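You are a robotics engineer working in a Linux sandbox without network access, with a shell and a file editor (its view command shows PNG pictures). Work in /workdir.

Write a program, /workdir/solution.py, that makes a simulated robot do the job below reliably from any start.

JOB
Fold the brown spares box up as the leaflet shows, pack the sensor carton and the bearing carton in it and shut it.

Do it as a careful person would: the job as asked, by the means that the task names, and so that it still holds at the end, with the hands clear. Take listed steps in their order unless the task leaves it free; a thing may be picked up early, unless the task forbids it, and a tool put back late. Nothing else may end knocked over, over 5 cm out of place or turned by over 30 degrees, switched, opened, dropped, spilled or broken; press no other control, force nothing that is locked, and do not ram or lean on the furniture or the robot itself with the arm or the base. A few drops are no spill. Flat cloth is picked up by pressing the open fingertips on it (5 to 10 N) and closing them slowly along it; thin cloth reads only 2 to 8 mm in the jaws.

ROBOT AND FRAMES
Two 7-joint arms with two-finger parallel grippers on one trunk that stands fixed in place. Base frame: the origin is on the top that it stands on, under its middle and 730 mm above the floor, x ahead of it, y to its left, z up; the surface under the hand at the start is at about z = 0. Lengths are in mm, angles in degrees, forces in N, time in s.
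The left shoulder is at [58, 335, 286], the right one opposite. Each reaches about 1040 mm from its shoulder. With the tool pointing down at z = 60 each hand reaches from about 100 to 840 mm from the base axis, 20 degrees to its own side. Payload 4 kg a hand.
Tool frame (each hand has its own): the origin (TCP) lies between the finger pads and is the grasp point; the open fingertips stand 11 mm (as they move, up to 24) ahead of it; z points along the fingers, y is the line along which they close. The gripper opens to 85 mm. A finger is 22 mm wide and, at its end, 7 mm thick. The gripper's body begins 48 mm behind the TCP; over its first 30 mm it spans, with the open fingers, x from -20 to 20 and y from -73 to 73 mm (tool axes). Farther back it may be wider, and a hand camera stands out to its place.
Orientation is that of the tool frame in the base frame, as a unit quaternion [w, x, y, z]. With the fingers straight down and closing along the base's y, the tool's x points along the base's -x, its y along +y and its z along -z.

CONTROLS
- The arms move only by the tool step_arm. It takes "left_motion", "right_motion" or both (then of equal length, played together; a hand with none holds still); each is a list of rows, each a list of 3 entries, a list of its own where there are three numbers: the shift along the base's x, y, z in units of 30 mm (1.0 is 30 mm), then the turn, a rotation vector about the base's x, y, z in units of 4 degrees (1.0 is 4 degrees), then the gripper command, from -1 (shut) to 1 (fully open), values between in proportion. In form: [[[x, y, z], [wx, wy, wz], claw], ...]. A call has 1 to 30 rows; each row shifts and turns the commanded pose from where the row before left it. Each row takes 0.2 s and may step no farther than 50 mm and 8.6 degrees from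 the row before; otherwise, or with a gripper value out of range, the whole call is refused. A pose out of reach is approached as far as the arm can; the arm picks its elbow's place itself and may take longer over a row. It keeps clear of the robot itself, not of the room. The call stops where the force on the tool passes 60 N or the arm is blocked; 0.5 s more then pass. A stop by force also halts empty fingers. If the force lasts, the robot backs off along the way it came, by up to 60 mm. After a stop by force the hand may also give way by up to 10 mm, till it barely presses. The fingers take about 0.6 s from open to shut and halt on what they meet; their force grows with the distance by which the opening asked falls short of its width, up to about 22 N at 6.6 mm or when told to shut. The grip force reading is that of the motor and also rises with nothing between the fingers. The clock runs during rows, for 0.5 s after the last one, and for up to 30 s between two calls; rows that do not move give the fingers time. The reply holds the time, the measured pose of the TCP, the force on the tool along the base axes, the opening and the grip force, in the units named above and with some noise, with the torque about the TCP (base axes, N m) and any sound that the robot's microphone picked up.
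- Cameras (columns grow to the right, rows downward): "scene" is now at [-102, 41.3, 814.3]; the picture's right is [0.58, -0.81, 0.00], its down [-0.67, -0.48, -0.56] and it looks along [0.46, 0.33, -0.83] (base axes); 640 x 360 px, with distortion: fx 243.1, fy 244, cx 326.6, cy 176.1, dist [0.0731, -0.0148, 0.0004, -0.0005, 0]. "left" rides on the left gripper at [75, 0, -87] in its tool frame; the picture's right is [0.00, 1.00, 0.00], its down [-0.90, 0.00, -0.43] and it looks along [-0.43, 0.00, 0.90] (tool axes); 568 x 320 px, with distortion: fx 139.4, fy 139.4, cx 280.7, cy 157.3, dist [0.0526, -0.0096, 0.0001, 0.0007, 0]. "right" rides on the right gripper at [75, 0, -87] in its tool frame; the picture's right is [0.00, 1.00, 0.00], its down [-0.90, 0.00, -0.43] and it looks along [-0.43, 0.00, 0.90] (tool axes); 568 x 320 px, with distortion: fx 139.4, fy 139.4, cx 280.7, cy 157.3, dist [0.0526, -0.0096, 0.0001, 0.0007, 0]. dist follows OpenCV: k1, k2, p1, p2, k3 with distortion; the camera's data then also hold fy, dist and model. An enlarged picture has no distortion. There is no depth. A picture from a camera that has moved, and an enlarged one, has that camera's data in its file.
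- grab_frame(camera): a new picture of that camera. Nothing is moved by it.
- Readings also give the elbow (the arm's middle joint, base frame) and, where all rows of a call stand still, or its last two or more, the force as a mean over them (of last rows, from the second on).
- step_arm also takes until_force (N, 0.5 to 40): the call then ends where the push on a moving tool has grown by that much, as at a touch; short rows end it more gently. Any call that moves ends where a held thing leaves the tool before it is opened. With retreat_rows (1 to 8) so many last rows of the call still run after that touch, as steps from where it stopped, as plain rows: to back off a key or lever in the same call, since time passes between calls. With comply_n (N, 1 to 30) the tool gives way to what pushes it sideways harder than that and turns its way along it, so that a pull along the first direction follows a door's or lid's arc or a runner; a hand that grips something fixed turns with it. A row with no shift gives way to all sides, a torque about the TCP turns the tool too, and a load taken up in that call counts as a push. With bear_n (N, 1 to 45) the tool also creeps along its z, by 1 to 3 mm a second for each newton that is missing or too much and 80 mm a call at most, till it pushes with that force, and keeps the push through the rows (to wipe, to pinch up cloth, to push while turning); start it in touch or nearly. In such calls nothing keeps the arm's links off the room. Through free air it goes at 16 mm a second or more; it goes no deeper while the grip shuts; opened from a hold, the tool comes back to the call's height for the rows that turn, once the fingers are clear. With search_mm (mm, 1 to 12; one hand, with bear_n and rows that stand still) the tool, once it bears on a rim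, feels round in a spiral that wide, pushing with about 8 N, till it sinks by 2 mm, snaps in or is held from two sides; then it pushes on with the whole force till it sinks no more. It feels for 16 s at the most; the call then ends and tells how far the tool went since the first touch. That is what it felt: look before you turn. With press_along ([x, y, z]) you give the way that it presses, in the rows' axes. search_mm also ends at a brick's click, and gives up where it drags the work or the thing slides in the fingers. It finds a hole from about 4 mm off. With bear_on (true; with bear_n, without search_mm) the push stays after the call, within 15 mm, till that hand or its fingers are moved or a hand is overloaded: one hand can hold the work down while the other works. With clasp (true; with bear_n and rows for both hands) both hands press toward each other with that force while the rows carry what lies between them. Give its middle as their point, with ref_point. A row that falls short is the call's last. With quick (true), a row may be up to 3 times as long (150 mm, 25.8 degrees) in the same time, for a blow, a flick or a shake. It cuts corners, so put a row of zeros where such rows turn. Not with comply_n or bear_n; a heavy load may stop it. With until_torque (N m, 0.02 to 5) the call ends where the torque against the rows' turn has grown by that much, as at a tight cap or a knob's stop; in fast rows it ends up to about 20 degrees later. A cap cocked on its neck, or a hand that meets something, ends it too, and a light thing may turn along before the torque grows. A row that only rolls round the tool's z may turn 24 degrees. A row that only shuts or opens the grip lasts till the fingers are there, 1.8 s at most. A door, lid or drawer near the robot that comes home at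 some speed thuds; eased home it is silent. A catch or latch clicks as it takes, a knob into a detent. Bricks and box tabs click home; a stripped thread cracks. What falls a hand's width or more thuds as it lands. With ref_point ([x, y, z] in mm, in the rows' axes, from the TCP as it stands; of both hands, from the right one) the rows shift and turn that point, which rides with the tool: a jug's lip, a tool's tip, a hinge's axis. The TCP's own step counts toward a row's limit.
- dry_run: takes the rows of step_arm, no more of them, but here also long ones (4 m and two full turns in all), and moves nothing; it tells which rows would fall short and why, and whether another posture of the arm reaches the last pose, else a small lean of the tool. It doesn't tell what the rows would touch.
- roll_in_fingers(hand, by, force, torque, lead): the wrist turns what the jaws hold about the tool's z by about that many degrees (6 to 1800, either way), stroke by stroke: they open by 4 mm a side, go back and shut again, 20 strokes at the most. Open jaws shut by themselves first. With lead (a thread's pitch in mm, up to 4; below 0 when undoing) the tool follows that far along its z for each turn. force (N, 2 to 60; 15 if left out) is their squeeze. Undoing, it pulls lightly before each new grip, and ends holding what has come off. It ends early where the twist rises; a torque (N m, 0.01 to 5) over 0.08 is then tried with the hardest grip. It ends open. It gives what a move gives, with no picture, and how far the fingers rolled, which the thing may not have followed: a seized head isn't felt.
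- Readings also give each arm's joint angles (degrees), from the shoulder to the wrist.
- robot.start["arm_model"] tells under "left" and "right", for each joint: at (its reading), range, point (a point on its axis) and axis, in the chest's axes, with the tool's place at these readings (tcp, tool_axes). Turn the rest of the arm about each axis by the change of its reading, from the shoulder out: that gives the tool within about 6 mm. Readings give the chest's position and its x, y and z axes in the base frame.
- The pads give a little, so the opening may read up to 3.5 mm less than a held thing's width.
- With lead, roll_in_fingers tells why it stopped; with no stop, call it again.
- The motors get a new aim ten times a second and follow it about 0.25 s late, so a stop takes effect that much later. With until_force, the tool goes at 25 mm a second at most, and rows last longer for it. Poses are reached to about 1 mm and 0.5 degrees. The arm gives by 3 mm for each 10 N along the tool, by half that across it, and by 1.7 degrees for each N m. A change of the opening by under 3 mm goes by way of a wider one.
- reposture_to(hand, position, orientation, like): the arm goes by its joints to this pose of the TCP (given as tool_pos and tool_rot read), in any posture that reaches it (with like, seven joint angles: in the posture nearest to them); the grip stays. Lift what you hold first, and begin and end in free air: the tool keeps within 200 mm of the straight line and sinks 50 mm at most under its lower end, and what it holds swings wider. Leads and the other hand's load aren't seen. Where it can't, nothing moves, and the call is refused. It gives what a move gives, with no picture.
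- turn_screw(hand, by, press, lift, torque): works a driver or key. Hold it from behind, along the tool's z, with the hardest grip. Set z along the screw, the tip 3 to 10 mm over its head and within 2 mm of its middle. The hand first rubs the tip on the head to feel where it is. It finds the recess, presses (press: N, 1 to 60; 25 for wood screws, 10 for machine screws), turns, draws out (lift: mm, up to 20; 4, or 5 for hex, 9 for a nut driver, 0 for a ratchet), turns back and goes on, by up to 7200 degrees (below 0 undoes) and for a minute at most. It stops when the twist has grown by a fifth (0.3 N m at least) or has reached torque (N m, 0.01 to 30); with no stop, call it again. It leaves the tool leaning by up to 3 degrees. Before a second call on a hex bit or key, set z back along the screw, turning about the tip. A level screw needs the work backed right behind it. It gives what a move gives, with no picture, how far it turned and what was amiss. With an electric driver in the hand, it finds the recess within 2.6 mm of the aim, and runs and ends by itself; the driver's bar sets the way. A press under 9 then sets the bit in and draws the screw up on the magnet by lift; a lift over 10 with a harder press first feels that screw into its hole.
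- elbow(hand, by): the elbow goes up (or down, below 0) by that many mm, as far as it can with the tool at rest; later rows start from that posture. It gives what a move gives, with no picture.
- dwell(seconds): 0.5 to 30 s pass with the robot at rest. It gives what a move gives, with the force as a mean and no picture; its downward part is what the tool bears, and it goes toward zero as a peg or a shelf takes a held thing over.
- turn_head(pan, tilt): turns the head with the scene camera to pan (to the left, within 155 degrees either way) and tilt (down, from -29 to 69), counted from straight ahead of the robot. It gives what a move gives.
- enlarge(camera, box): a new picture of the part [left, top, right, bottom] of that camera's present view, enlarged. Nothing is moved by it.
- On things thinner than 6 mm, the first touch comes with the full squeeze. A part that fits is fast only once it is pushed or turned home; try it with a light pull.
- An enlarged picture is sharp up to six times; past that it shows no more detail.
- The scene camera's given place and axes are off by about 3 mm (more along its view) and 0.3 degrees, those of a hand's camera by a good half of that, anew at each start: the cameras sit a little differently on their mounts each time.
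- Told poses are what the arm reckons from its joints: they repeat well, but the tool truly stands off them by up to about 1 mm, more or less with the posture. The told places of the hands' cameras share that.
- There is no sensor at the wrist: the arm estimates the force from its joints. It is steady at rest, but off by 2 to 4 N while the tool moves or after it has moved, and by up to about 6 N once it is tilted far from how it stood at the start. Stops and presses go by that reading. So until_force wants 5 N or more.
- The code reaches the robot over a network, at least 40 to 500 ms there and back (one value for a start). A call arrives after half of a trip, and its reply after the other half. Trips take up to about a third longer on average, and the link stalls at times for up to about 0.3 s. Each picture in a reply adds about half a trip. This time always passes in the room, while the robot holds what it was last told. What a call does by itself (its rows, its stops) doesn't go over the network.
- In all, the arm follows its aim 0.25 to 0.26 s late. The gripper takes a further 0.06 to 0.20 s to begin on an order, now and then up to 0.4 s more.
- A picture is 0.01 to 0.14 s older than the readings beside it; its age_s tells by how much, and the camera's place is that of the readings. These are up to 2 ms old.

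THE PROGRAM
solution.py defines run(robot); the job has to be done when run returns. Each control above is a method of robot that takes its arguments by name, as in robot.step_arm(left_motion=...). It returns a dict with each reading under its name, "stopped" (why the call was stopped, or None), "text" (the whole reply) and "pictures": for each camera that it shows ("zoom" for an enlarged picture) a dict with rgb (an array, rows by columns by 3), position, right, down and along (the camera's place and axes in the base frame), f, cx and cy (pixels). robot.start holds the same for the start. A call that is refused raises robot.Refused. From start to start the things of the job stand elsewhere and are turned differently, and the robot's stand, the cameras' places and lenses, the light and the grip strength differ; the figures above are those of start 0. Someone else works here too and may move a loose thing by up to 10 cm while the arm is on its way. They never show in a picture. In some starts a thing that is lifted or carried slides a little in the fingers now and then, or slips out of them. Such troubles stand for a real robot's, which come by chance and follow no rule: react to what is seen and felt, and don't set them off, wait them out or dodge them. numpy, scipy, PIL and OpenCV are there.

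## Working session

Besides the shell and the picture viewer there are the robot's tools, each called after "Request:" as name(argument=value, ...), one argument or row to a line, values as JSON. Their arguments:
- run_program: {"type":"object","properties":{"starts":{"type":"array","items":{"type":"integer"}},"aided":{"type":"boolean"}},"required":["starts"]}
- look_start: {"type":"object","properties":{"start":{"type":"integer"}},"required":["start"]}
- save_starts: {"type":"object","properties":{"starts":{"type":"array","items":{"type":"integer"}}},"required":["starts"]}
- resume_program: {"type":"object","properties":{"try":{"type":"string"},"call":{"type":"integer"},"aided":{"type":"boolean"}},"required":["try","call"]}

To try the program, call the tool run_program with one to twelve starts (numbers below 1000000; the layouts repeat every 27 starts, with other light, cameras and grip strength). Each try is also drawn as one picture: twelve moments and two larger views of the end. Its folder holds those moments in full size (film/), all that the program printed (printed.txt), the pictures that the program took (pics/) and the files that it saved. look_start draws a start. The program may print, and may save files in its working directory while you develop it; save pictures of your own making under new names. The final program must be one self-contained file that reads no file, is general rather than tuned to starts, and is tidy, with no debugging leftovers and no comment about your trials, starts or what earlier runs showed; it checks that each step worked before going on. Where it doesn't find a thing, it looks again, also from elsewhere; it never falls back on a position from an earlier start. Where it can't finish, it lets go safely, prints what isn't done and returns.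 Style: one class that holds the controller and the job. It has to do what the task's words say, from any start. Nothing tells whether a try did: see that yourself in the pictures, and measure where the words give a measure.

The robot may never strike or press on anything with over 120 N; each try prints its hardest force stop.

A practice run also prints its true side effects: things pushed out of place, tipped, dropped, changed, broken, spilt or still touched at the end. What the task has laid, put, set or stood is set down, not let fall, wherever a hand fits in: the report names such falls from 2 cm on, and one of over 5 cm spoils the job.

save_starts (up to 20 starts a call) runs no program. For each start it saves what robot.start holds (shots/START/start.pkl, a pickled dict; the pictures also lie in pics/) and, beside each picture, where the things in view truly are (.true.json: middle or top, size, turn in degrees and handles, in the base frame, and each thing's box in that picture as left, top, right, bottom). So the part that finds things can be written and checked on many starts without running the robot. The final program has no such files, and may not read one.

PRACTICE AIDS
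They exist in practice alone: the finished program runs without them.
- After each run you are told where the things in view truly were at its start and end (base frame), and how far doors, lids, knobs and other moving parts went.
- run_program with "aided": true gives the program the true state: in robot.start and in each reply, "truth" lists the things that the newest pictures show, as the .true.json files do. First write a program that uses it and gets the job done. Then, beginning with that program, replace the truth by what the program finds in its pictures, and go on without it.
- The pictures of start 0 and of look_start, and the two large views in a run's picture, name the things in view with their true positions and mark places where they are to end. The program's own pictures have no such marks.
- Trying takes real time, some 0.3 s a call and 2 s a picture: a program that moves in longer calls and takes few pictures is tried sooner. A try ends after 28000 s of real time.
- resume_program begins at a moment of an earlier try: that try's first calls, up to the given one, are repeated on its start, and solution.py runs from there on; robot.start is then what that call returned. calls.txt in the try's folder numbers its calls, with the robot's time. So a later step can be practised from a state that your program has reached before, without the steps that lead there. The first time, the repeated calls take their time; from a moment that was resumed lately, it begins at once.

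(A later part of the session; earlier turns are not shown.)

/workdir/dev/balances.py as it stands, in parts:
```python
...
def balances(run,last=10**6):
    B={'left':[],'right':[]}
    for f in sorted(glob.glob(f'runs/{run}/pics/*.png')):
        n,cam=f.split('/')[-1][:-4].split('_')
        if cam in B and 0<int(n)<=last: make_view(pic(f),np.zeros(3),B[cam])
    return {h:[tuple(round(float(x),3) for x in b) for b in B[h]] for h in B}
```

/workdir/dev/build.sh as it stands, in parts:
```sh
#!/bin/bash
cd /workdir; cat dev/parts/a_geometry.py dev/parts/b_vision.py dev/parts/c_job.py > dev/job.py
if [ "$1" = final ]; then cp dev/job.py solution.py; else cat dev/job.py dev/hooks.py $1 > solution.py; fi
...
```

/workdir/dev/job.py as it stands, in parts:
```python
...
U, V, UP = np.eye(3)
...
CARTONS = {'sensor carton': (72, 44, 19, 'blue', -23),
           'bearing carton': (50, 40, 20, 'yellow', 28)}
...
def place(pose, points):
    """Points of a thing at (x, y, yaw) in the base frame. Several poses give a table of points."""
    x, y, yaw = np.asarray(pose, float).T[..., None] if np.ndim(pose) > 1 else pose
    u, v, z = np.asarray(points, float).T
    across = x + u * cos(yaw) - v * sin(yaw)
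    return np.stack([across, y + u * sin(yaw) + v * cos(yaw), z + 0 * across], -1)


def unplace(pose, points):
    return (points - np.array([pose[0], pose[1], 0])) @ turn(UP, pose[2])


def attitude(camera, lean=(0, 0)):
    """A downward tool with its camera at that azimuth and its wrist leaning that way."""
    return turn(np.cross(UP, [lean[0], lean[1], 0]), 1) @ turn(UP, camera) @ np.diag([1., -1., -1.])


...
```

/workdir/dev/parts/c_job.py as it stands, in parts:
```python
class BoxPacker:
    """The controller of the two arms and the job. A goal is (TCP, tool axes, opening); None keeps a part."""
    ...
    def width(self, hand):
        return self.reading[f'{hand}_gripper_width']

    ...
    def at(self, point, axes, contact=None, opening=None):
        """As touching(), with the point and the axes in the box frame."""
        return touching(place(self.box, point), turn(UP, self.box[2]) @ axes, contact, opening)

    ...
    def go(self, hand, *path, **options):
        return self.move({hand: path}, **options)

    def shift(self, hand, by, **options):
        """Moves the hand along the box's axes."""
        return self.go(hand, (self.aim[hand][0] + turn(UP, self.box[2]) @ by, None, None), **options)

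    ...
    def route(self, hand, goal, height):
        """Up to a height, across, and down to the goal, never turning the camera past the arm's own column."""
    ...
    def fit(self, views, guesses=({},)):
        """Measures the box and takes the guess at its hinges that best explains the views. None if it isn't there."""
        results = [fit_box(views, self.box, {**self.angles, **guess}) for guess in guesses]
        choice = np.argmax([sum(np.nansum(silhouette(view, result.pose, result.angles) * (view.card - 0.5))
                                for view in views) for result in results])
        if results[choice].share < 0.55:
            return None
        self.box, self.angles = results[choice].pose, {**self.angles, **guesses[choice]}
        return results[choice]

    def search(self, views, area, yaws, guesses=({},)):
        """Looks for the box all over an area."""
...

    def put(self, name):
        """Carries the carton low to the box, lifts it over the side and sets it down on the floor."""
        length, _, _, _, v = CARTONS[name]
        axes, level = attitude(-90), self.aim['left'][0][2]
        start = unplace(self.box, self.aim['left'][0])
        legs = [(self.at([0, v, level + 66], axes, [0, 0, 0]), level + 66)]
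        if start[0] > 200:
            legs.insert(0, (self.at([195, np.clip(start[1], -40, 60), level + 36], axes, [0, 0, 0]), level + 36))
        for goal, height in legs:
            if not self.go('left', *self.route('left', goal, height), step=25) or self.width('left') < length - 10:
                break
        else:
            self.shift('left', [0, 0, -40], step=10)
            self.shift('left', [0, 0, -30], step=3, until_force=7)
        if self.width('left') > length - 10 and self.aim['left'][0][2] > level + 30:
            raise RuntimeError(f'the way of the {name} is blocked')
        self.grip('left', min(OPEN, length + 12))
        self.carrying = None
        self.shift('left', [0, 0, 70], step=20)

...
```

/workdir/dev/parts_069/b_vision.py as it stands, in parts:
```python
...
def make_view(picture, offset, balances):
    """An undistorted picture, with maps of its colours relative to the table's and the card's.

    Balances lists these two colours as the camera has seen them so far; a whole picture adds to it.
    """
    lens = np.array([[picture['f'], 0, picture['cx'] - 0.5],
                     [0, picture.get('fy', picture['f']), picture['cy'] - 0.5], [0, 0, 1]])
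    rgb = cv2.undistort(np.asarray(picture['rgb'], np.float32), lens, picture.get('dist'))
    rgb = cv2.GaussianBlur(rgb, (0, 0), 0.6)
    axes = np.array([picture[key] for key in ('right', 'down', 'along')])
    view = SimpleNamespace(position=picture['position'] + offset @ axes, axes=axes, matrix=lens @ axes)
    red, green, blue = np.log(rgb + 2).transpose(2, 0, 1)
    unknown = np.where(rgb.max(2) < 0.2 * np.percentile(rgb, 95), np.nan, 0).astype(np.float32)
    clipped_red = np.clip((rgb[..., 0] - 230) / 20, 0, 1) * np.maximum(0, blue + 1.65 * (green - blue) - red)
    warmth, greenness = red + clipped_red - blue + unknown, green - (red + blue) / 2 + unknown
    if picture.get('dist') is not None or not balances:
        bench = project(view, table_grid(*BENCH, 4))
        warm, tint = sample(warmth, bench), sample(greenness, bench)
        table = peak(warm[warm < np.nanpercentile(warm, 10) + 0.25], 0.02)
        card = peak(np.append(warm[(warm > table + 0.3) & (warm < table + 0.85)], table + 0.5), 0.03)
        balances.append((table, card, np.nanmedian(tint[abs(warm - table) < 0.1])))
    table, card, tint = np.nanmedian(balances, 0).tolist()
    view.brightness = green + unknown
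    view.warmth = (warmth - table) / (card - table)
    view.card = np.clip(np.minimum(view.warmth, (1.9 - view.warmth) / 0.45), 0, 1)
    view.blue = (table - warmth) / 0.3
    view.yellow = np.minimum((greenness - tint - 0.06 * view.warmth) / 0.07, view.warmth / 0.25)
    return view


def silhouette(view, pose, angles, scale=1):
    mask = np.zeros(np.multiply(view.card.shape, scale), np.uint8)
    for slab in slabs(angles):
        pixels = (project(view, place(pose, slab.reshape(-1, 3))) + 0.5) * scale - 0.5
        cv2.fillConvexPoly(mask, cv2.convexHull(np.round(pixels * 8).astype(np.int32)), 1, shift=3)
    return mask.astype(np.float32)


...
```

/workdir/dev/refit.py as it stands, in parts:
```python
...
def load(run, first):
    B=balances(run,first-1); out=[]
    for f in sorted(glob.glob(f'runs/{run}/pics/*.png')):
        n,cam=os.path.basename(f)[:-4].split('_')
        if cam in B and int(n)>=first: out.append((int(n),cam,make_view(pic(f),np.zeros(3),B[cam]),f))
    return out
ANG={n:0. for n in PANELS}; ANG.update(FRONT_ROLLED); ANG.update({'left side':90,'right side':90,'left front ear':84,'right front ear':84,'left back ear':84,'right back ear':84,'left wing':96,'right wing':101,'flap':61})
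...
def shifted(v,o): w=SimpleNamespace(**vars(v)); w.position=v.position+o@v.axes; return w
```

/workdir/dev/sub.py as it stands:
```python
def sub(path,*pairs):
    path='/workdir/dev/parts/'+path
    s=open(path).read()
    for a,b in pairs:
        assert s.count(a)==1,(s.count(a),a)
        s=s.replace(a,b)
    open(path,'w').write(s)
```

```bash
cd /workdir; cat > /tmp/ed.py <<'E'
exec(open('dev/sub.py').read())
sub('b_vision.py',
("""    view.card = np.clip(np.minimum(view.warmth, (1.9 - view.warmth) / 0.45), 0, 1)
""","""    view.card = np.clip(np.minimum(view.warmth, (1.9 - view.warmth) / 0.45), 0, 1)
    view.card[(view.warmth > 1.45) & (rgb.max(2) < 0.6 * white)] = np.nan     # may be card in its own shade
"""),
("""    unknown = np.where(rgb.max(2) < 0.2 * np.percentile(rgb, 95), np.nan, 0).astype(np.float32)
""","""    white = np.percentile(rgb, 95)
    unknown = np.where(rgb.max(2) < 0.2 * white, np.nan, 0).astype(np.float32)
"""))
sub('c_job.py',
("""        choice = np.argmax([sum(np.nansum(silhouette(view, result.pose, result.angles) * (view.card - 0.5))
                                for view in views) for result in results])
        if results[choice].share < 0.55:
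""","""        shares = np.array([result.share for result in results])
        cover = [sum(np.nansum(silhouette(view, result.pose, result.angles) * (view.card - 0.5)) for view in views)
                 for result in results]
        choice = np.argmax(np.where(shares > shares.max() - 0.25, cover, -np.inf))
        if shares[choice] < 0.55:
"""),
('''    def put(self, name):
        """Carries the carton low to the box, lifts it over the side and sets it down on the floor."""
        length, _, _, _, v = CARTONS[name]
        axes, level = attitude(-90), self.aim['left'][0][2]
        start = unplace(self.box, self.aim['left'][0])
        legs = [(self.at([0, v, level + 66], axes, [0, 0, 0]), level + 66)]
        if start[0] > 200:
            legs.insert(0, (self.at([195, np.clip(start[1], -40, 60), level + 36], axes, [0, 0, 0]), level + 36))
        for goal, height in legs:
            if not self.go('left', *self.route('left', goal, height), step=25) or self.width('left') < length - 10:
                break
        else:
            self.shift('left', [0, 0, -40], step=10)
            self.shift('left', [0, 0, -30], step=3, until_force=7)
        if self.width('left') > length - 10 and self.aim['left'][0][2] > level + 30:
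            raise RuntimeError(f'the way of the {name} is blocked')
''','''    def carry(self, goals, level):
        """Takes the carton by way of some goals and lowers it to about a level. False if it is left hanging."""
        least_width = CARTONS[self.carrying][0] - 10
        for goal in goals:
            if not self.go('left', *self.route('left', goal, goal[0][2]), step=25) or self.width('left') < least_width:
                break
        else:
            self.shift('left', [0, 0, -40], step=10)
            self.shift('left', [0, 0, -30], step=3, until_force=7)
        return self.width('left') < least_width or self.aim['left'][0][2] < level + 30

    def put(self, name):
        """Carries the carton low to the box and over its side. If the way is blocked, it goes back to its place."""
        length, _, _, _, v = CARTONS[name]
        origin, origin_axes = self.aim['left']
        start_u, start_v, level = unplace(self.box, origin)
        way = [[195, np.clip(start_v, -40, 30), level + 36]] * int(start_u > 200) + [[0, v, level + 66]]
        if not (self.carry([self.at(point, attitude(-90), [0, 0, 0]) for point in way], level)
                or self.carry([(origin + 66 * UP, origin_axes, None)], level)):
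            raise RuntimeError(f'the way of the {name} is blocked')
'''))
E
python3 /tmp/ed.py; diff -r dev/parts dev/parts_069 | head -80; cat dev/mkresume.py; cat dev/build.sh
```

```text
diff -r dev/parts/b_vision.py dev/parts_069/b_vision.py
37,38c37
<     white = np.percentile(rgb, 95)
<     unknown = np.where(rgb.max(2) < 0.2 * white, np.nan, 0).astype(np.float32)
---
>     unknown = np.where(rgb.max(2) < 0.2 * np.percentile(rgb, 95), np.nan, 0).astype(np.float32)
51d49
<     view.card[(view.warmth > 1.45) & (rgb.max(2) < 0.6 * white)] = np.nan     # may be card in its own shade
diff -r dev/parts/c_job.py dev/parts_069/c_job.py
211,215c211,213
<         shares = np.array([result.share for result in results])
<         cover = [sum(np.nansum(silhouette(view, result.pose, result.angles) * (view.card - 0.5)) for view in views)
<                  for result in results]
<         choice = np.argmax(np.where(shares > shares.max() - 0.25, cover, -np.inf))
<         if shares[choice] < 0.55:
---
>         choice = np.argmax([sum(np.nansum(silhouette(view, result.pose, result.angles) * (view.card - 0.5))
>                                 for view in views) for result in results])
>         if results[choice].share < 0.55:
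675,679c673,682
<     def carry(self, goals, level):
<         """Takes the carton by way of some goals and lowers it to about a level. False if it is left hanging."""
<         least_width = CARTONS[self.carrying][0] - 10
<         for goal in goals:
<             if not self.go('left', *self.route('left', goal, goal[0][2]), step=25) or self.width('left') < least_width:
---
>     def put(self, name):
>         """Carries the carton low to the box, lifts it over the side and sets it down on the floor."""
>         length, _, _, _, v = CARTONS[name]
>         axes, level = attitude(-90), self.aim['left'][0][2]
>         start = unplace(self.box, self.aim['left'][0])
>         legs = [(self.at([0, v, level + 66], axes, [0, 0, 0]), level + 66)]
>         if start[0] > 200:
>             legs.insert(0, (self.at([195, np.clip(start[1], -40, 60), level + 36], axes, [0, 0, 0]), level + 36))
>         for goal, height in legs:
>             if not self.go('left', *self.route('left', goal, height), step=25) or self.width('left') < length - 10:
684,693c687
<         return self.width('left') < least_width or self.aim['left'][0][2] < level + 30
< 
<     def put(self, name):
<         """Carries the carton low to the box and over its side. If the way is blocked, it goes back to its place."""
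<         length, _, _, _, v = CARTONS[name]
<         origin, origin_axes = self.aim['left']
<         start_u, start_v, level = unplace(self.box, origin)
<         way = [[195, np.clip(start_v, -40, 30), level + 36]] * int(start_u > 200) + [[0, v, level + 66]]
<         if not (self.carry([self.at(point, attitude(-90), [0, 0, 0]) for point in way], level)
<                 or self.carry([(origin + 66 * UP, origin_axes, None)], level)):
---
>         if self.width('left') > length - 10 and self.aim['left'][0][2] > level + 30:
"""mkresume.py RUN CALL 'body' -> dev/x.py with the program's state at that call"""
import sys,pickle,re,numpy as np
run,call,body=sys.argv[1],int(sys.argv[2]),sys.argv[3]
P=[p for p in pickle.load(open(f'/workdir/runs/{run}/pics.pkl','rb')) if p['n']>call] or pickle.load(open(f'/workdir/runs/{run}/pics.pkl','rb'))[-1:]
off={h:next((p['offset'].round(2).tolist() for p in P if p['camera']==h),[0,0,0]) for h in ('left','right')}
edge=re.search(r'table edge ([\d.]+)',open(f'/workdir/runs/{run}/log.txt').read())[1]
open('/workdir/dev/x.py','w').write(f'''

def RESUME(s):
    s.n = {call}; s.box = np.array({P[0]['box'].round(2).tolist()}); s.angles = { {k:float(v) for k,v in P[0]['angles'].items()} }; s.table_edge = {edge}
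    s.camera_offset = {{h: np.array(o, float) for h, o in {off}.items()}}; s.room = np.full((141, 226), 100, np.float32)
'''+''.join('    '+l+'\n' for l in body.strip().split('\n')))
#!/bin/bash
cd /workdir; cat dev/parts/a_geometry.py dev/parts/b_vision.py dev/parts/c_job.py > dev/job.py
if [ "$1" = final ]; then cp dev/job.py solution.py; else cat dev/job.py dev/hooks.py $1 > solution.py; fi
python3 -c "import ast;ast.parse(open('solution.py').read())"
```

```bash
cd /workdir; cat dev/refit.py; ls runs | tail -40
```

```text
__name__='x'
exec(open('dev/balances.py').read())
import os
def load(run, first):
    B=balances(run,first-1); out=[]
    for f in sorted(glob.glob(f'runs/{run}/pics/*.png')):
        n,cam=os.path.basename(f)[:-4].split('_')
        if cam in B and int(n)>=first: out.append((int(n),cam,make_view(pic(f),np.zeros(3),B[cam]),f))
    return out
ANG={n:0. for n in PANELS}; ANG.update(FRONT_ROLLED); ANG.update({'left side':90,'right side':90,'left front ear':84,'right front ear':84,'left back ear':84,'right back ear':84,'left wing':96,'right wing':101,'flap':61})
exec(open('dev/parts/c_job.py').read())
class R: start={'left_tool_pos':[0,0,0],'left_tool_rot':[0,0,1,0],'right_tool_pos':[0,0,0],'right_tool_rot':[0,0,1,0],'left_gripper_width':0,'right_gripper_width':0}
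np.set_printoptions(precision=1,suppress=True)
def calibration(run):
    """camera offsets as the program found them"""
    last=max(int(os.path.basename(p)[:3]) for p in glob.glob(f'runs/{run}/pics/0*zoom.png'))
    A=load(run,last-2)[:10]; s=BoxPacker(R); s.search([A[0][2],A[1][2]],(300,420,150,350),np.arange(78,103,6)); off={}
    for h,i in (('left',2),('right',6)): assert all(a[1]==h for a in A[i:i+3]); off[h]=fit_box([a[2] for a in A[i:i+3]],s.box,s.angles,play=2).offset
    return off
def shifted(v,o): w=SimpleNamespace(**vars(v)); w.position=v.position+o@v.axes; return w
065_start122
065_start124
065_start125
065_start126
065_start127
065_start128
065_start129
065_start130
065_start131
065_start132
065_start143
066_start123
067_start70
068_start15
069_start134
069_start135
069_start136
069_start137
069_start138
069_start139
069_start140
069_start141
069_start142
069_start144
069_start145
069_start146
070_start147
070_start148
070_start149
070_start150
070_start151
070_start152
070_start153
070_start154
070_start155
070_start156
070_start157
070_start158
071_start159
071_start160
```

```bash
cd /workdir; cat dev/hooks.py | head -90; grep -n "pack\|put\|pick" runs/052_start70/log.txt | head -20; cat dev/x.py | head -40
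```

```text
# ---------------------------------------------------------------- development only
import pickle, traceback
np.set_printoptions(precision=1, suppress=True, linewidth=200)
RESCUE = False
TRUE = {n: 'brown spares box ' + n.replace('left', 'R_').replace('right', 'left').replace('R_', 'right').replace('wing', 'lid wing').replace('flap', 'lid flap') for n in PANELS if n != 'base' and 'tab' not in n}
ABBR = lambda n: ''.join(w[0] for w in n.split()).upper() if ' ' in n else n[:3].upper()


class Dev(BoxPacker):
    def __init__(self, robot):
        self.T = {}; self.file = open('log.txt', 'w', buffering=1); self.pics = []; self.n = 0; self.records = []; self.depth = 0
        super().__init__(robot); self.note(robot.start)

    def note(self, reply):
        for t in reply.get('truth') or []:
            old = self.T.get(t['name']); self.T[t['name']] = t
            if old and t['name'] in ('brown spares box', *CARTONS) and np.linalg.norm(np.subtract(t['centre'], old['centre'])) > 12 and not self.carrying:
                self.log('   moved', t['name'], old['centre'], t['centre'], [f.name for f in traceback.extract_stack() if f.name in vars(BoxPacker)][1:3])

    def log(self, *a):
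        print(f"{self.n:4d} {self.reading['time_s']:4.0f}s", *a, file=self.file)

    def call(self, control, **kw):
        r = super().call(control, **kw); self.n += 1; self.note(r)
        extra = [l[:170] for l in r['text'].split('\n') if not l.startswith(('left_', 'right_', 'chest', 'head pan', 'time_s', 'left joints', 'right joints', 'stops so'))]
        if extra and control in ('step_arm', 'elbow'): self.log('   >>', extra)
        if control == 'reposture_to': self.log('   REPOSTURE', self.records[-2]['left_joint angles'], r['left_joint angles'], extra)
        if 'left_elbow' in r: self.records.append(dict(n=self.n, box=None if self.box is None else np.array(self.box), text=extra, state=' '.join(f'{self.T[TRUE[k]]["now"]:.0f}' for k in FRONT_ROLLED if TRUE[k] in self.T), true=self.truepose(), stack=[f.name for f in traceback.extract_stack() if f.name in vars(BoxPacker)],
                                                     **{k: r[k] for k in r if k.startswith(('left_', 'right_'))}))
        if control in ('grab_frame', 'enlarge'):
            self.pics.append(dict(n=self.n, control=control, camera=kw['camera'], picture={k: (cv2.imencode('.png', v)[1] if k == 'rgb' else v) for k, v in list(r['pictures'].values())[0].items()},
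                                  box=None if self.box is None else np.array(self.box), angles=dict(self.angles), true=self.truepose(), trueangles=self.trueangles(), offset=self.camera_offset[kw['camera']].copy(),
                                  cartons={c: self.T.get(c) for c in CARTONS}, stack=[f.name for f in traceback.extract_stack() if f.name in vars(BoxPacker)]))
        return r

    def truepose(self):
        b = self.T.get('brown spares box')
        if not b: return None
        P, Q = [(0, 0)], [b['centre'][:2]]
        for n, p in (('left side', (86.3, 0)), ('right side', (-86.3, 0)), ('front wall', (0, -66.5)), ('back wall', (0, 66.5))):
            if TRUE[n] in self.T: P.append(p); Q.append(self.T[TRUE[n]]['pivot'][:2])
        P, Q = np.pad(np.array(P, float), ((0, 0), (0, 1))), np.array(Q); x0 = np.array([*b['centre'][:2], b['yaw']])
        ok = np.linalg.norm(place(x0, P)[:, :2] - Q, axis=1) < 2.2
        return least_squares(lambda x: np.r_[(place(x, P[ok])[:, :2] - Q[ok]).ravel(), x[2] - b['yaw']], x0).x

    def trueangles(self): return {n: self.T[t]['now'] for n, t in TRUE.items() if t in self.T}

    def err(self, pose):
        t = self.truepose()
        return np.array([*unplace(t, np.array([*pose[:2], 0]))[:2], wrap(pose[2] - t[2])]) if t is not None else np.zeros(3)

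    def state(self):
        t = self.truepose()
        return '' if t is None else ' '.join(f'{ABBR(n)}={a:.0f}' for n, a in self.trueangles().items() if abs(a) > 1.5) + f" @{t} t{self.T['brown spares box']['tilt']}"

    def fit(self, views, guesses=({},)):
        before = dict(self.angles); r = super().fit(views, guesses); self.pics[-1]['guesses'] = guesses
        chosen = {ABBR(n): a for n, a in self.angles.items() if a != before[n]}
        self.log('   fit', self.pics[-1]['camera'], 'FAILED' if not r else f'err {self.err(r.pose)} share {r.share:.2f}', chosen or '', '|', self.state())
        if RESCUE and self.T:
            true = self.trueangles(); keys = set().union(*guesses)
            best = min(({**before, **g} for g in guesses), key=lambda a: sum(abs(a[k] - true.get(k, a[k])) for k in keys))
            if not r and np.linalg.norm(self.err(self.box)) > 15: return r
            if not r or best != self.angles or np.linalg.norm(self.err(r.pose)) > 4.5:
                self.log('   RESCUE', {ABBR(k): best[k] for k in keys}); t = self.truepose(); t[2] = self.box[2] + wrap(t[2] - self.box[2])
                self.box, self.angles = t, best
                return SimpleNamespace(pose=t, angles={**best, **true})
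        return r

    def survey(self):
        super().survey(); self.log('   table edge', self.table_edge, 'cartons err', [(self.cartons[c][:2] - self.T[c]['centre'][:2]) if c in self.cartons and c in self.T else c in self.cartons for c in CARTONS],
            'shirt', [q[:2] for q in self.T.get('orange t-shirt', {'corners': []})['corners']])

    def locate(self, name):
        try: pose = super().locate(name)
        except RuntimeError:
            if not (RESCUE and self.T): raise
            self.log('   RESCUE carton'); t = self.T[name]; return np.array([*t['centre'][:2], t['yaw']])
        t = self.T.get(name)
        if t: self.log('   carton', name, 'err', pose[:2] - t['centre'][:2], f"{(pose[2] - t['yaw'] + 90) % 180 - 90:.1f}", 'true', t['centre'], t['tilt'], 'in box', unplace(self.truepose(), np.array(t['centre'])))
        return pose


def _wrap(name):
    method = getattr(Dev, name)
    def wrapped(self, *a, **k):
        short = [x if isinstance(x, (str, int)) else '.' for x in a]
        r = method(self, *a, **k)
101: 281  506s pick sensor carton . -> True l:F[0.2 1.4 4. ] w70.4 r:F[ 0.   0.5 -1.2] w0.0 | FW=89 WT=89 IW=90 BW=45 FLA=61 LS=90 LFE=90 LBE=86 LW=101 RS=89 RFE=90 RBE=86 RW=96 @[384.6 256.4 105.1] t0
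103: 287  520s put sensor carton -> None l:F[0.6 1.1 0.4] w84.0 r:F[ 0.8 -0.4 -1. ] w0.0 | FW=89 WT=89 IW=90 BW=45 FLA=61 LS=90 LFE=90 LBE=86 LW=101 RS=89 RFE=90 RBE=86 RW=96 @[385.  256.4 105. ] t0
108: 303  540s pick bearing carton . -> True l:F[-1.4 -0.2  0.1] w50.0 r:F[-1.6  0.2 -1.9] w0.0 | FW=89 WT=89 IW=90 BW=45 FLA=61 LS=90 LFE=90 LBE=86 LW=101 RS=89 RFE=90 RBE=86 RW=96 @[385.  256.4 105. ] t0
110: 309  553s put bearing carton -> None l:F[ 0.4 -0.9 -1.2] w62.0 r:F[ 0.5 -0.5 -0.7] w0.0 | FW=89 WT=89 IW=90 BW=45 FLA=61 LS=90 LFE=90 LBE=86 LW=101 RS=89 RFE=90 RBE=86 RW=96 @[385.  256.2 104.8] t0


def RESUME(s):
    def shot(tag, pic=False):
        if pic: v = s.view('right'); s.close_view('right', v, np.array([450., 95, 0]), 110)
        print(tag, 'F', s.reading['right_force'], s.reading['left_force'], 'w', s.width('right'), s.state(), s.T['orange t-shirt']['centre'])
    s.box = s.truepose()
    s.travel({'left': touching([478, 160, 12], attitude(0, (0, 25)), opening=0), 'right': touching([440, 40, 140], attitude(0), opening=40)}, 150)
    s.bear('left', 45); shot('pinned', True)
    ax = attitude(90, (0, -25))
    ax = attitude(-90, (0, -20))
    s.travel({'right': touching([468, 106, 25], ax, opening=44)}, 60)
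    s.call('step_arm', right_motion=[s.row_to('right', *s.aim['right'], 44)] * 6, bear_n=8, press_along=[0, 0, -1])
    s.aim['right'] = s.measured('right'); shot('down')
    s.call('step_arm', right_motion=[s.row_to('right', *s.aim['right'], o) for o in np.linspace(44, 0, 14)], bear_n=8, press_along=[0, 0, -1])
    s.aim['right'] = s.measured('right'); shot('shut')
    for i, d in enumerate(((0, 0, 10), (-5, -8, 5), (-5, -8, 3), (-5, -8, 0), (-5, -8, 0), (-5, -8, 0), (-5, -8, 0), (-5, -8, 0), (-5, -8, 0), (-5, -8, 0), (-5, -8, 0), (-5, -8, 0))):
        s.go('right', (s.aim['right'][0] + d, None, None), step=3); s.wait(1); shot(d, i % 3 == 2)
    s.grip('right', 40); s.travel({'right': touching([440, 40, 140], attitude(0), opening=40)}, 100); shot('after', True)
```

```bash
cd /workdir; cat > /tmp/t159.py <<'E'
exec(open('dev/refit.py').read())
off={'left':np.array([-0.4,-2.9,0.3]),'right':np.array([3.1,-0.6,0])}
A=load('071_start159',295)
s=BoxPacker(R); s.angles=dict(ANG)
for n,cam,v,f in A[:8]:
    v=shifted(v,off[cam])
    if s.box is None:
        r=s.search([v],(300,460,150,350),np.arange(84,120,6)); print(n,cam,'search',s.box,r and r.share); continue
    g=[{'back wall': a} for a in (0, 15, 25, 37, 45, 53)] if cam=='right' else ({},)
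    r=s.fit([v],g); print(n,cam,s.box,s.angles['back wall'],r and round(r.share,2))
E
python3 /tmp/t159.py
```

```text
296 right search [363.2 252.1 104.8] 0.6792452830188679
306 right [372.9 254.4 104.5] 15 0.88
314 right [380.8 256.5 105.3] 37 0.93
318 left [381.1 255.2 104.7] 37 0.96
321 left [380.2 254.3 105.8] 37 0.95
324 left [380.2 254.3 105.8] 37 None
337 left [380.9 255.5 104.5] 37 0.96
339 left [380.2 255.8 105. ] 37 0.93
```

```bash
cd /workdir; cat dev/balances.py; sed -n 90,140p dev/hooks.py; sed -n 98,106p runs/052_start70/log.txt | cut -c1-200; sed -n 285,292p runs/052_start70/calls.txt | cut -c1-150
```

```text
__name__='x'
exec(open('dev/edgeprof.py').read())
def balances(run,last=10**6):
    B={'left':[],'right':[]}
    for f in sorted(glob.glob(f'runs/{run}/pics/*.png')):
        n,cam=f.split('/')[-1][:-4].split('_')
        if cam in B and 0<int(n)<=last: make_view(pic(f),np.zeros(3),B[cam])
    return {h:[tuple(round(float(x),3) for x in b) for b in B[h]] for h in B}
        r = method(self, *a, **k)
        self.log(name, *short, '->', r, ' '.join(f"{h[0]}:F{np.array(self.reading[h + '_force'])} w{self.width(h)}" for h in HANDS), '|', self.state())
        return r
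    setattr(Dev, name, wrapped)


for _n in 'best_place is_shut draw_out drag calibrate hold pinch slide_to bite sweep fold fold_ear square_side roll_front lock_front lift_lid raise_back_wall pick put lower_lid tuck_flap shut'.split(): _wrap(_n)


def run(robot):
    job = Dev(robot)
    try:
        (globals().get('RESUME') or Dev.run)(job)
    except Exception:
        print(traceback.format_exc()[-900:]); job.log(traceback.format_exc())
    finally:
        job.log('offsets', job.camera_offset); print('END', job.reading['time_s'], job.state())
        pickle.dump(job.pics, open('pics.pkl', 'wb')); pickle.dump(job.records, open('arms.pkl', 'wb'))
 270  495s raise_back_wall -> None l:F[ 0.5 -0.1  0.2] w30.4 r:F[0.4 0.4 0.7] w0.0 | FW=89 WT=89 IW=90 BW=45 FLA=61 LS=90 LFE=90 LBE=86 LW=101 RS=89 RFE=90 RBE=86 RW=96 @[384.6 256.4 105.1] t0
 272  497s    fit left err [-0.9  1.1 -0.8] share 0.98  | FW=89 WT=89 IW=90 BW=45 FLA=61 LS=90 LFE=90 LBE=86 LW=101 RS=89 RFE=90 RBE=86 RW=96 @[384.6 256.4 105.1] t0
 275  500s    carton sensor carton err [-1.1 -0. ] -0.2 true [383.0, 605.0, 10.0] 0 in box [337.  -89.3  10. ]
 281  506s pick sensor carton . -> True l:F[0.2 1.4 4. ] w70.4 r:F[ 0.   0.5 -1.2] w0.0 | FW=89 WT=89 IW=90 BW=45 FLA=61 LS=90 LFE=90 LBE=86 LW=101 RS=89 RFE=90 RBE=86 RW=96 @[384.6 256.4 105.1] t0
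 285  516s    >> ["stopped in row 10 (left hand): the force on the tool changed by as much as was asked; the commanded pose now lies on the row's line, as far along as the tool got"]
 287  520s put sensor carton -> None l:F[0.6 1.1 0.4] w84.0 r:F[ 0.8 -0.4 -1. ] w0.0 | FW=89 WT=89 IW=90 BW=45 FLA=61 LS=90 LFE=90 LBE=86 LW=101 RS=89 RFE=90 RBE=86 RW=96 @[385.  256.4 105. ] t0
 289  523s    fit left err [-0.6  1.4 -0.7] share 0.95  | FW=89 WT=89 IW=90 BW=45 FLA=61 LS=90 LFE=90 LBE=86 LW=101 RS=89 RFE=90 RBE=86 RW=96 @[385.  256.4 105. ] t0
 292  527s    carton sensor carton err [-0.7 -0.3] -0.1 true [407.0, 261.0, 13.0] 0 in box [ -1.2 -22.4  13. ]
 294  531s    fit left err [-1.   1.1 -0.7] share 0.95  | FW=89 WT=89 IW=90 BW=45 FLA=61 LS=90 LFE=90 LBE=86 LW=101 RS=89 RFE=90 RBE=86 RW=96 @[385.  256.4 105. ] t0
285 516.5 s step_arm
286 518.1 s step_arm
287 519.6 s step_arm
288 523.2 s step_arm
289 523.2 s grab_frame
290 527.1 s step_arm
291 527.2 s grab_frame
292 527.4 s enlarge
```

```bash
cd /workdir; cat > /tmp/bal.py <<'E'
exec(open('dev/balances.py').read())
B=balances('052_start70',287); print({h:[tuple(np.median(B[h],0).round(3).tolist())]*9 for h in B})
E
BAL=$(python3 /tmp/bal.py | tail -1); echo $BAL | cut -c1-200
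python3 dev/mkresume.py 052_start70 287 "
s.balances = $BAL
orig, count = s.carry, []
def carry(goals, level):
    count.append(1)
    if len(count) == 1: goals = [(np.array([215., 400, goals[0][0][2]]), goals[0][1], None)] + goals
    r = orig(goals, level); print('carry', len(count), r, s.measured('left')[0], s.width('left'), s.T['bearing carton']['centre']); return r
s.carry = carry
s.pack('sensor carton'); s.pack('bearing carton'); s.shut()
" && dev/build.sh dev/x.py; ls runs/052_start70 | head
```

```text
{'left': [(0.115, 0.555, 0.014), (0.115, 0.555, 0.014), (0.115, 0.555, 0.014), (0.115, 0.555, 0.014), (0.115, 0.555, 0.014), (0.115, 0.555, 0.014), (0.115, 0.555, 0.014), (0.115, 0.555, 0.014), (0.115
arms.pkl
calls.txt
film
film.png
log.txt
pics
pics.pkl
printed.txt
solution.py
```

Request:
resume_program(
  try="052_start70",
  call=287,
  aided=true,
)

```text
start 70: the program ran to its end; ended at 676 s after 83 calls; force stops 0; side effects: none; picture: runs/072_start70/film.png
truly, at the start (base frame, mm): brown spares box middle [274.0, 430.0, 2.0], turned 97.0 degrees; sensor carton middle [383.0, 605.0, 10.0], turned 125.0 degrees; brown spares box inside top [273.0, 430.0, 3.0], turned 97.0 degrees; bearing carton middle [154.0, 602.0, 10.0], turned -9.0 degrees; orange t-shirt middle [265.0, -102.0, 13.0], its own corners (two of the hem, then the upper outer ends) [[434.0, 63.0, 16.0], [442.0, -277.0, 8.0], [223.0, -230.0, 1.0], [125.0, 86.0, 5.0]], the middle of its top edge [162.0, -194.0, 2.0], 55% lying open; grey plug middle [109.0, 782.0, 6.0], turned 90.0 degrees; green plug middle [64.0, 791.0, 6.0], turned -90.0 degrees; yellow plug middle [154.0, 795.0, 6.0], turned -90.0 degrees; brown spares box right lid wing middle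 [86.0, 509.0, 2.0], turned to 0.0 degrees (shut 90.0, open 0.0); blue plug middle [199.0, 785.0, 6.0], turned -90.0 degrees; brown spares box right back ear middle [173.0, 529.0, 2.0], turned to 0.0 degrees (shut 90.0, open 0.0); brown spares box left front ear middle [379.0, 332.0, 2.0], turned to -0.0 degrees (shut 90.0, open 0.0); brown spares box left side middle [287.0, 321.0, 2.0], turned to 0.0 degrees (shut 90.0, open 0.0); brown spares box right side middle [262.0, 540.0, 2.0], turned to 0.0 degrees (shut 90.0, open 0.0); box leaflet middle [-131.0, 404.0, 133.0], turned 89.0 degrees; brown spares box lid middle [100.0, 410.0, 2.0], turned to -0.0 degrees (shut 90.0, open 0.0)
truly, at the end (base frame, mm): brown spares box middle [388.0, 257.0, 2.0], turned 106.0 degrees; sensor carton middle [411.0, 263.0, 13.0], turned 106.0 degrees; brown spares box inside top [387.0, 257.0, 3.0], turned 106.0 degrees; bearing carton middle [359.0, 251.0, 13.0], turned -75.0 degrees; brown spares box right lid wing middle [363.0, 332.0, 31.0], turned to 100.6 degrees (shut 90.0, open 0.0); brown spares box right side middle [365.0, 341.0, 25.0], turned to 90.0 degrees (shut 90.0, open 0.0); brown spares box right back ear middle [311.0, 298.0, 25.0], turned to 89.4 degrees (shut 90.0, open 0.0); brown spares box lid middle [381.0, 255.0, 48.0], turned to 92.8 degrees (shut 90.0, open 0.0); brown spares box back wall middle [323.0, 239.0, 25.0], turned to 87.4 degrees (shut 90.0, open 0.0); brown spares box wall top middle [449.0, 275.0, 49.0], turned to 88.8 degrees (shut 90.0, open 0.0); brown spares box lid flap middle [441.0, 272.0, 29.0], turned to 86.8 degrees (shut 90.0, open 0.0); brown spares box inner wall middle [446.0, 274.0, 26.0], turned to 90.3 degrees (shut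 90.0, open 0.0); brown spares box front wall middle [453.0, 276.0, 25.0], turned to 89.4 degrees (shut 90.0, open 0.0); brown spares box left lid wing middle [406.0, 179.0, 31.0], turned to 96.2 degrees (shut 90.0, open 0.0); brown spares box left side middle [412.0, 174.0, 25.0], turned to 89.2 degrees (shut 90.0, open 0.0); brown spares box left back ear middle [344.0, 182.0, 25.0], turned to 89.4 degrees (shut 90.0, open 0.0)
truly, parts that move: brown spares box right lid wing turns from 90 (shut) to 0 (open) degrees: 0 at the start, 0 to 172 on the way, 100.6 at the end; brown spares box right back ear turns from 90 (shut) to 0 (open) degrees: 0 at the start, 0 to 90.1 on the way, 89.4 at the end; brown spares box left front ear turns from 90 (shut) to 0 (open) degrees: -0 at the start, -0 to 89.7 on the way, 89.6 at the end; brown spares box left side turns from 90 (shut) to 0 (open) degrees: 0 at the start, 0 to 90.1 on the way, 89.2 at the end; brown spares box right side turns from 90 (shut) to 0 (open) degrees: 0 at the start, 0 to 90.1 on the way, 90 at the end; brown spares box lid turns from 90 (shut) to 0 (open) degrees: -0 at the start, -1.8 to 92.8 on the way, 92.8 at the end; brown spares box left lid wing turns from 90 (shut) to 0 (open) degrees: 0.4 at the start, 0.4 to 172 on the way, 96.2 at the end; brown spares box back wall turns from 90 (shut) to 0 (open) degrees: -0.1 at the start, -0.2 to 90.5 on the way, 87.4 at the end
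carry 1 False [180.7 511.6  62.9] 50.0 [181.0, 512.0, 44.0]
carry 2 True [151.9 602.4  29.4] 50.0 [152.0, 603.0, 10.0]
carry 3 True [356.3 249.8  29.9] 50.0 [356.0, 250.0, 13.0]
END 676.2 FW=89 WT=89 IW=90 BW=87 LID=93 FLA=87 LS=90 LFE=90 LBE=89 LW=101 RS=89 RFE=90 RBE=89 RW=96 @[388.2 257.4 105.9] t0
```

```bash
cd /workdir; dev/build.sh final; awk 'length>120' solution.py | wc -l; python3 -m pyflakes solution.py 2>&1 | head; cp -r dev/parts dev/parts_073; cp solution.py dev/solution_073.py
```

```text
0
python3.13: No module named pyflakes
```

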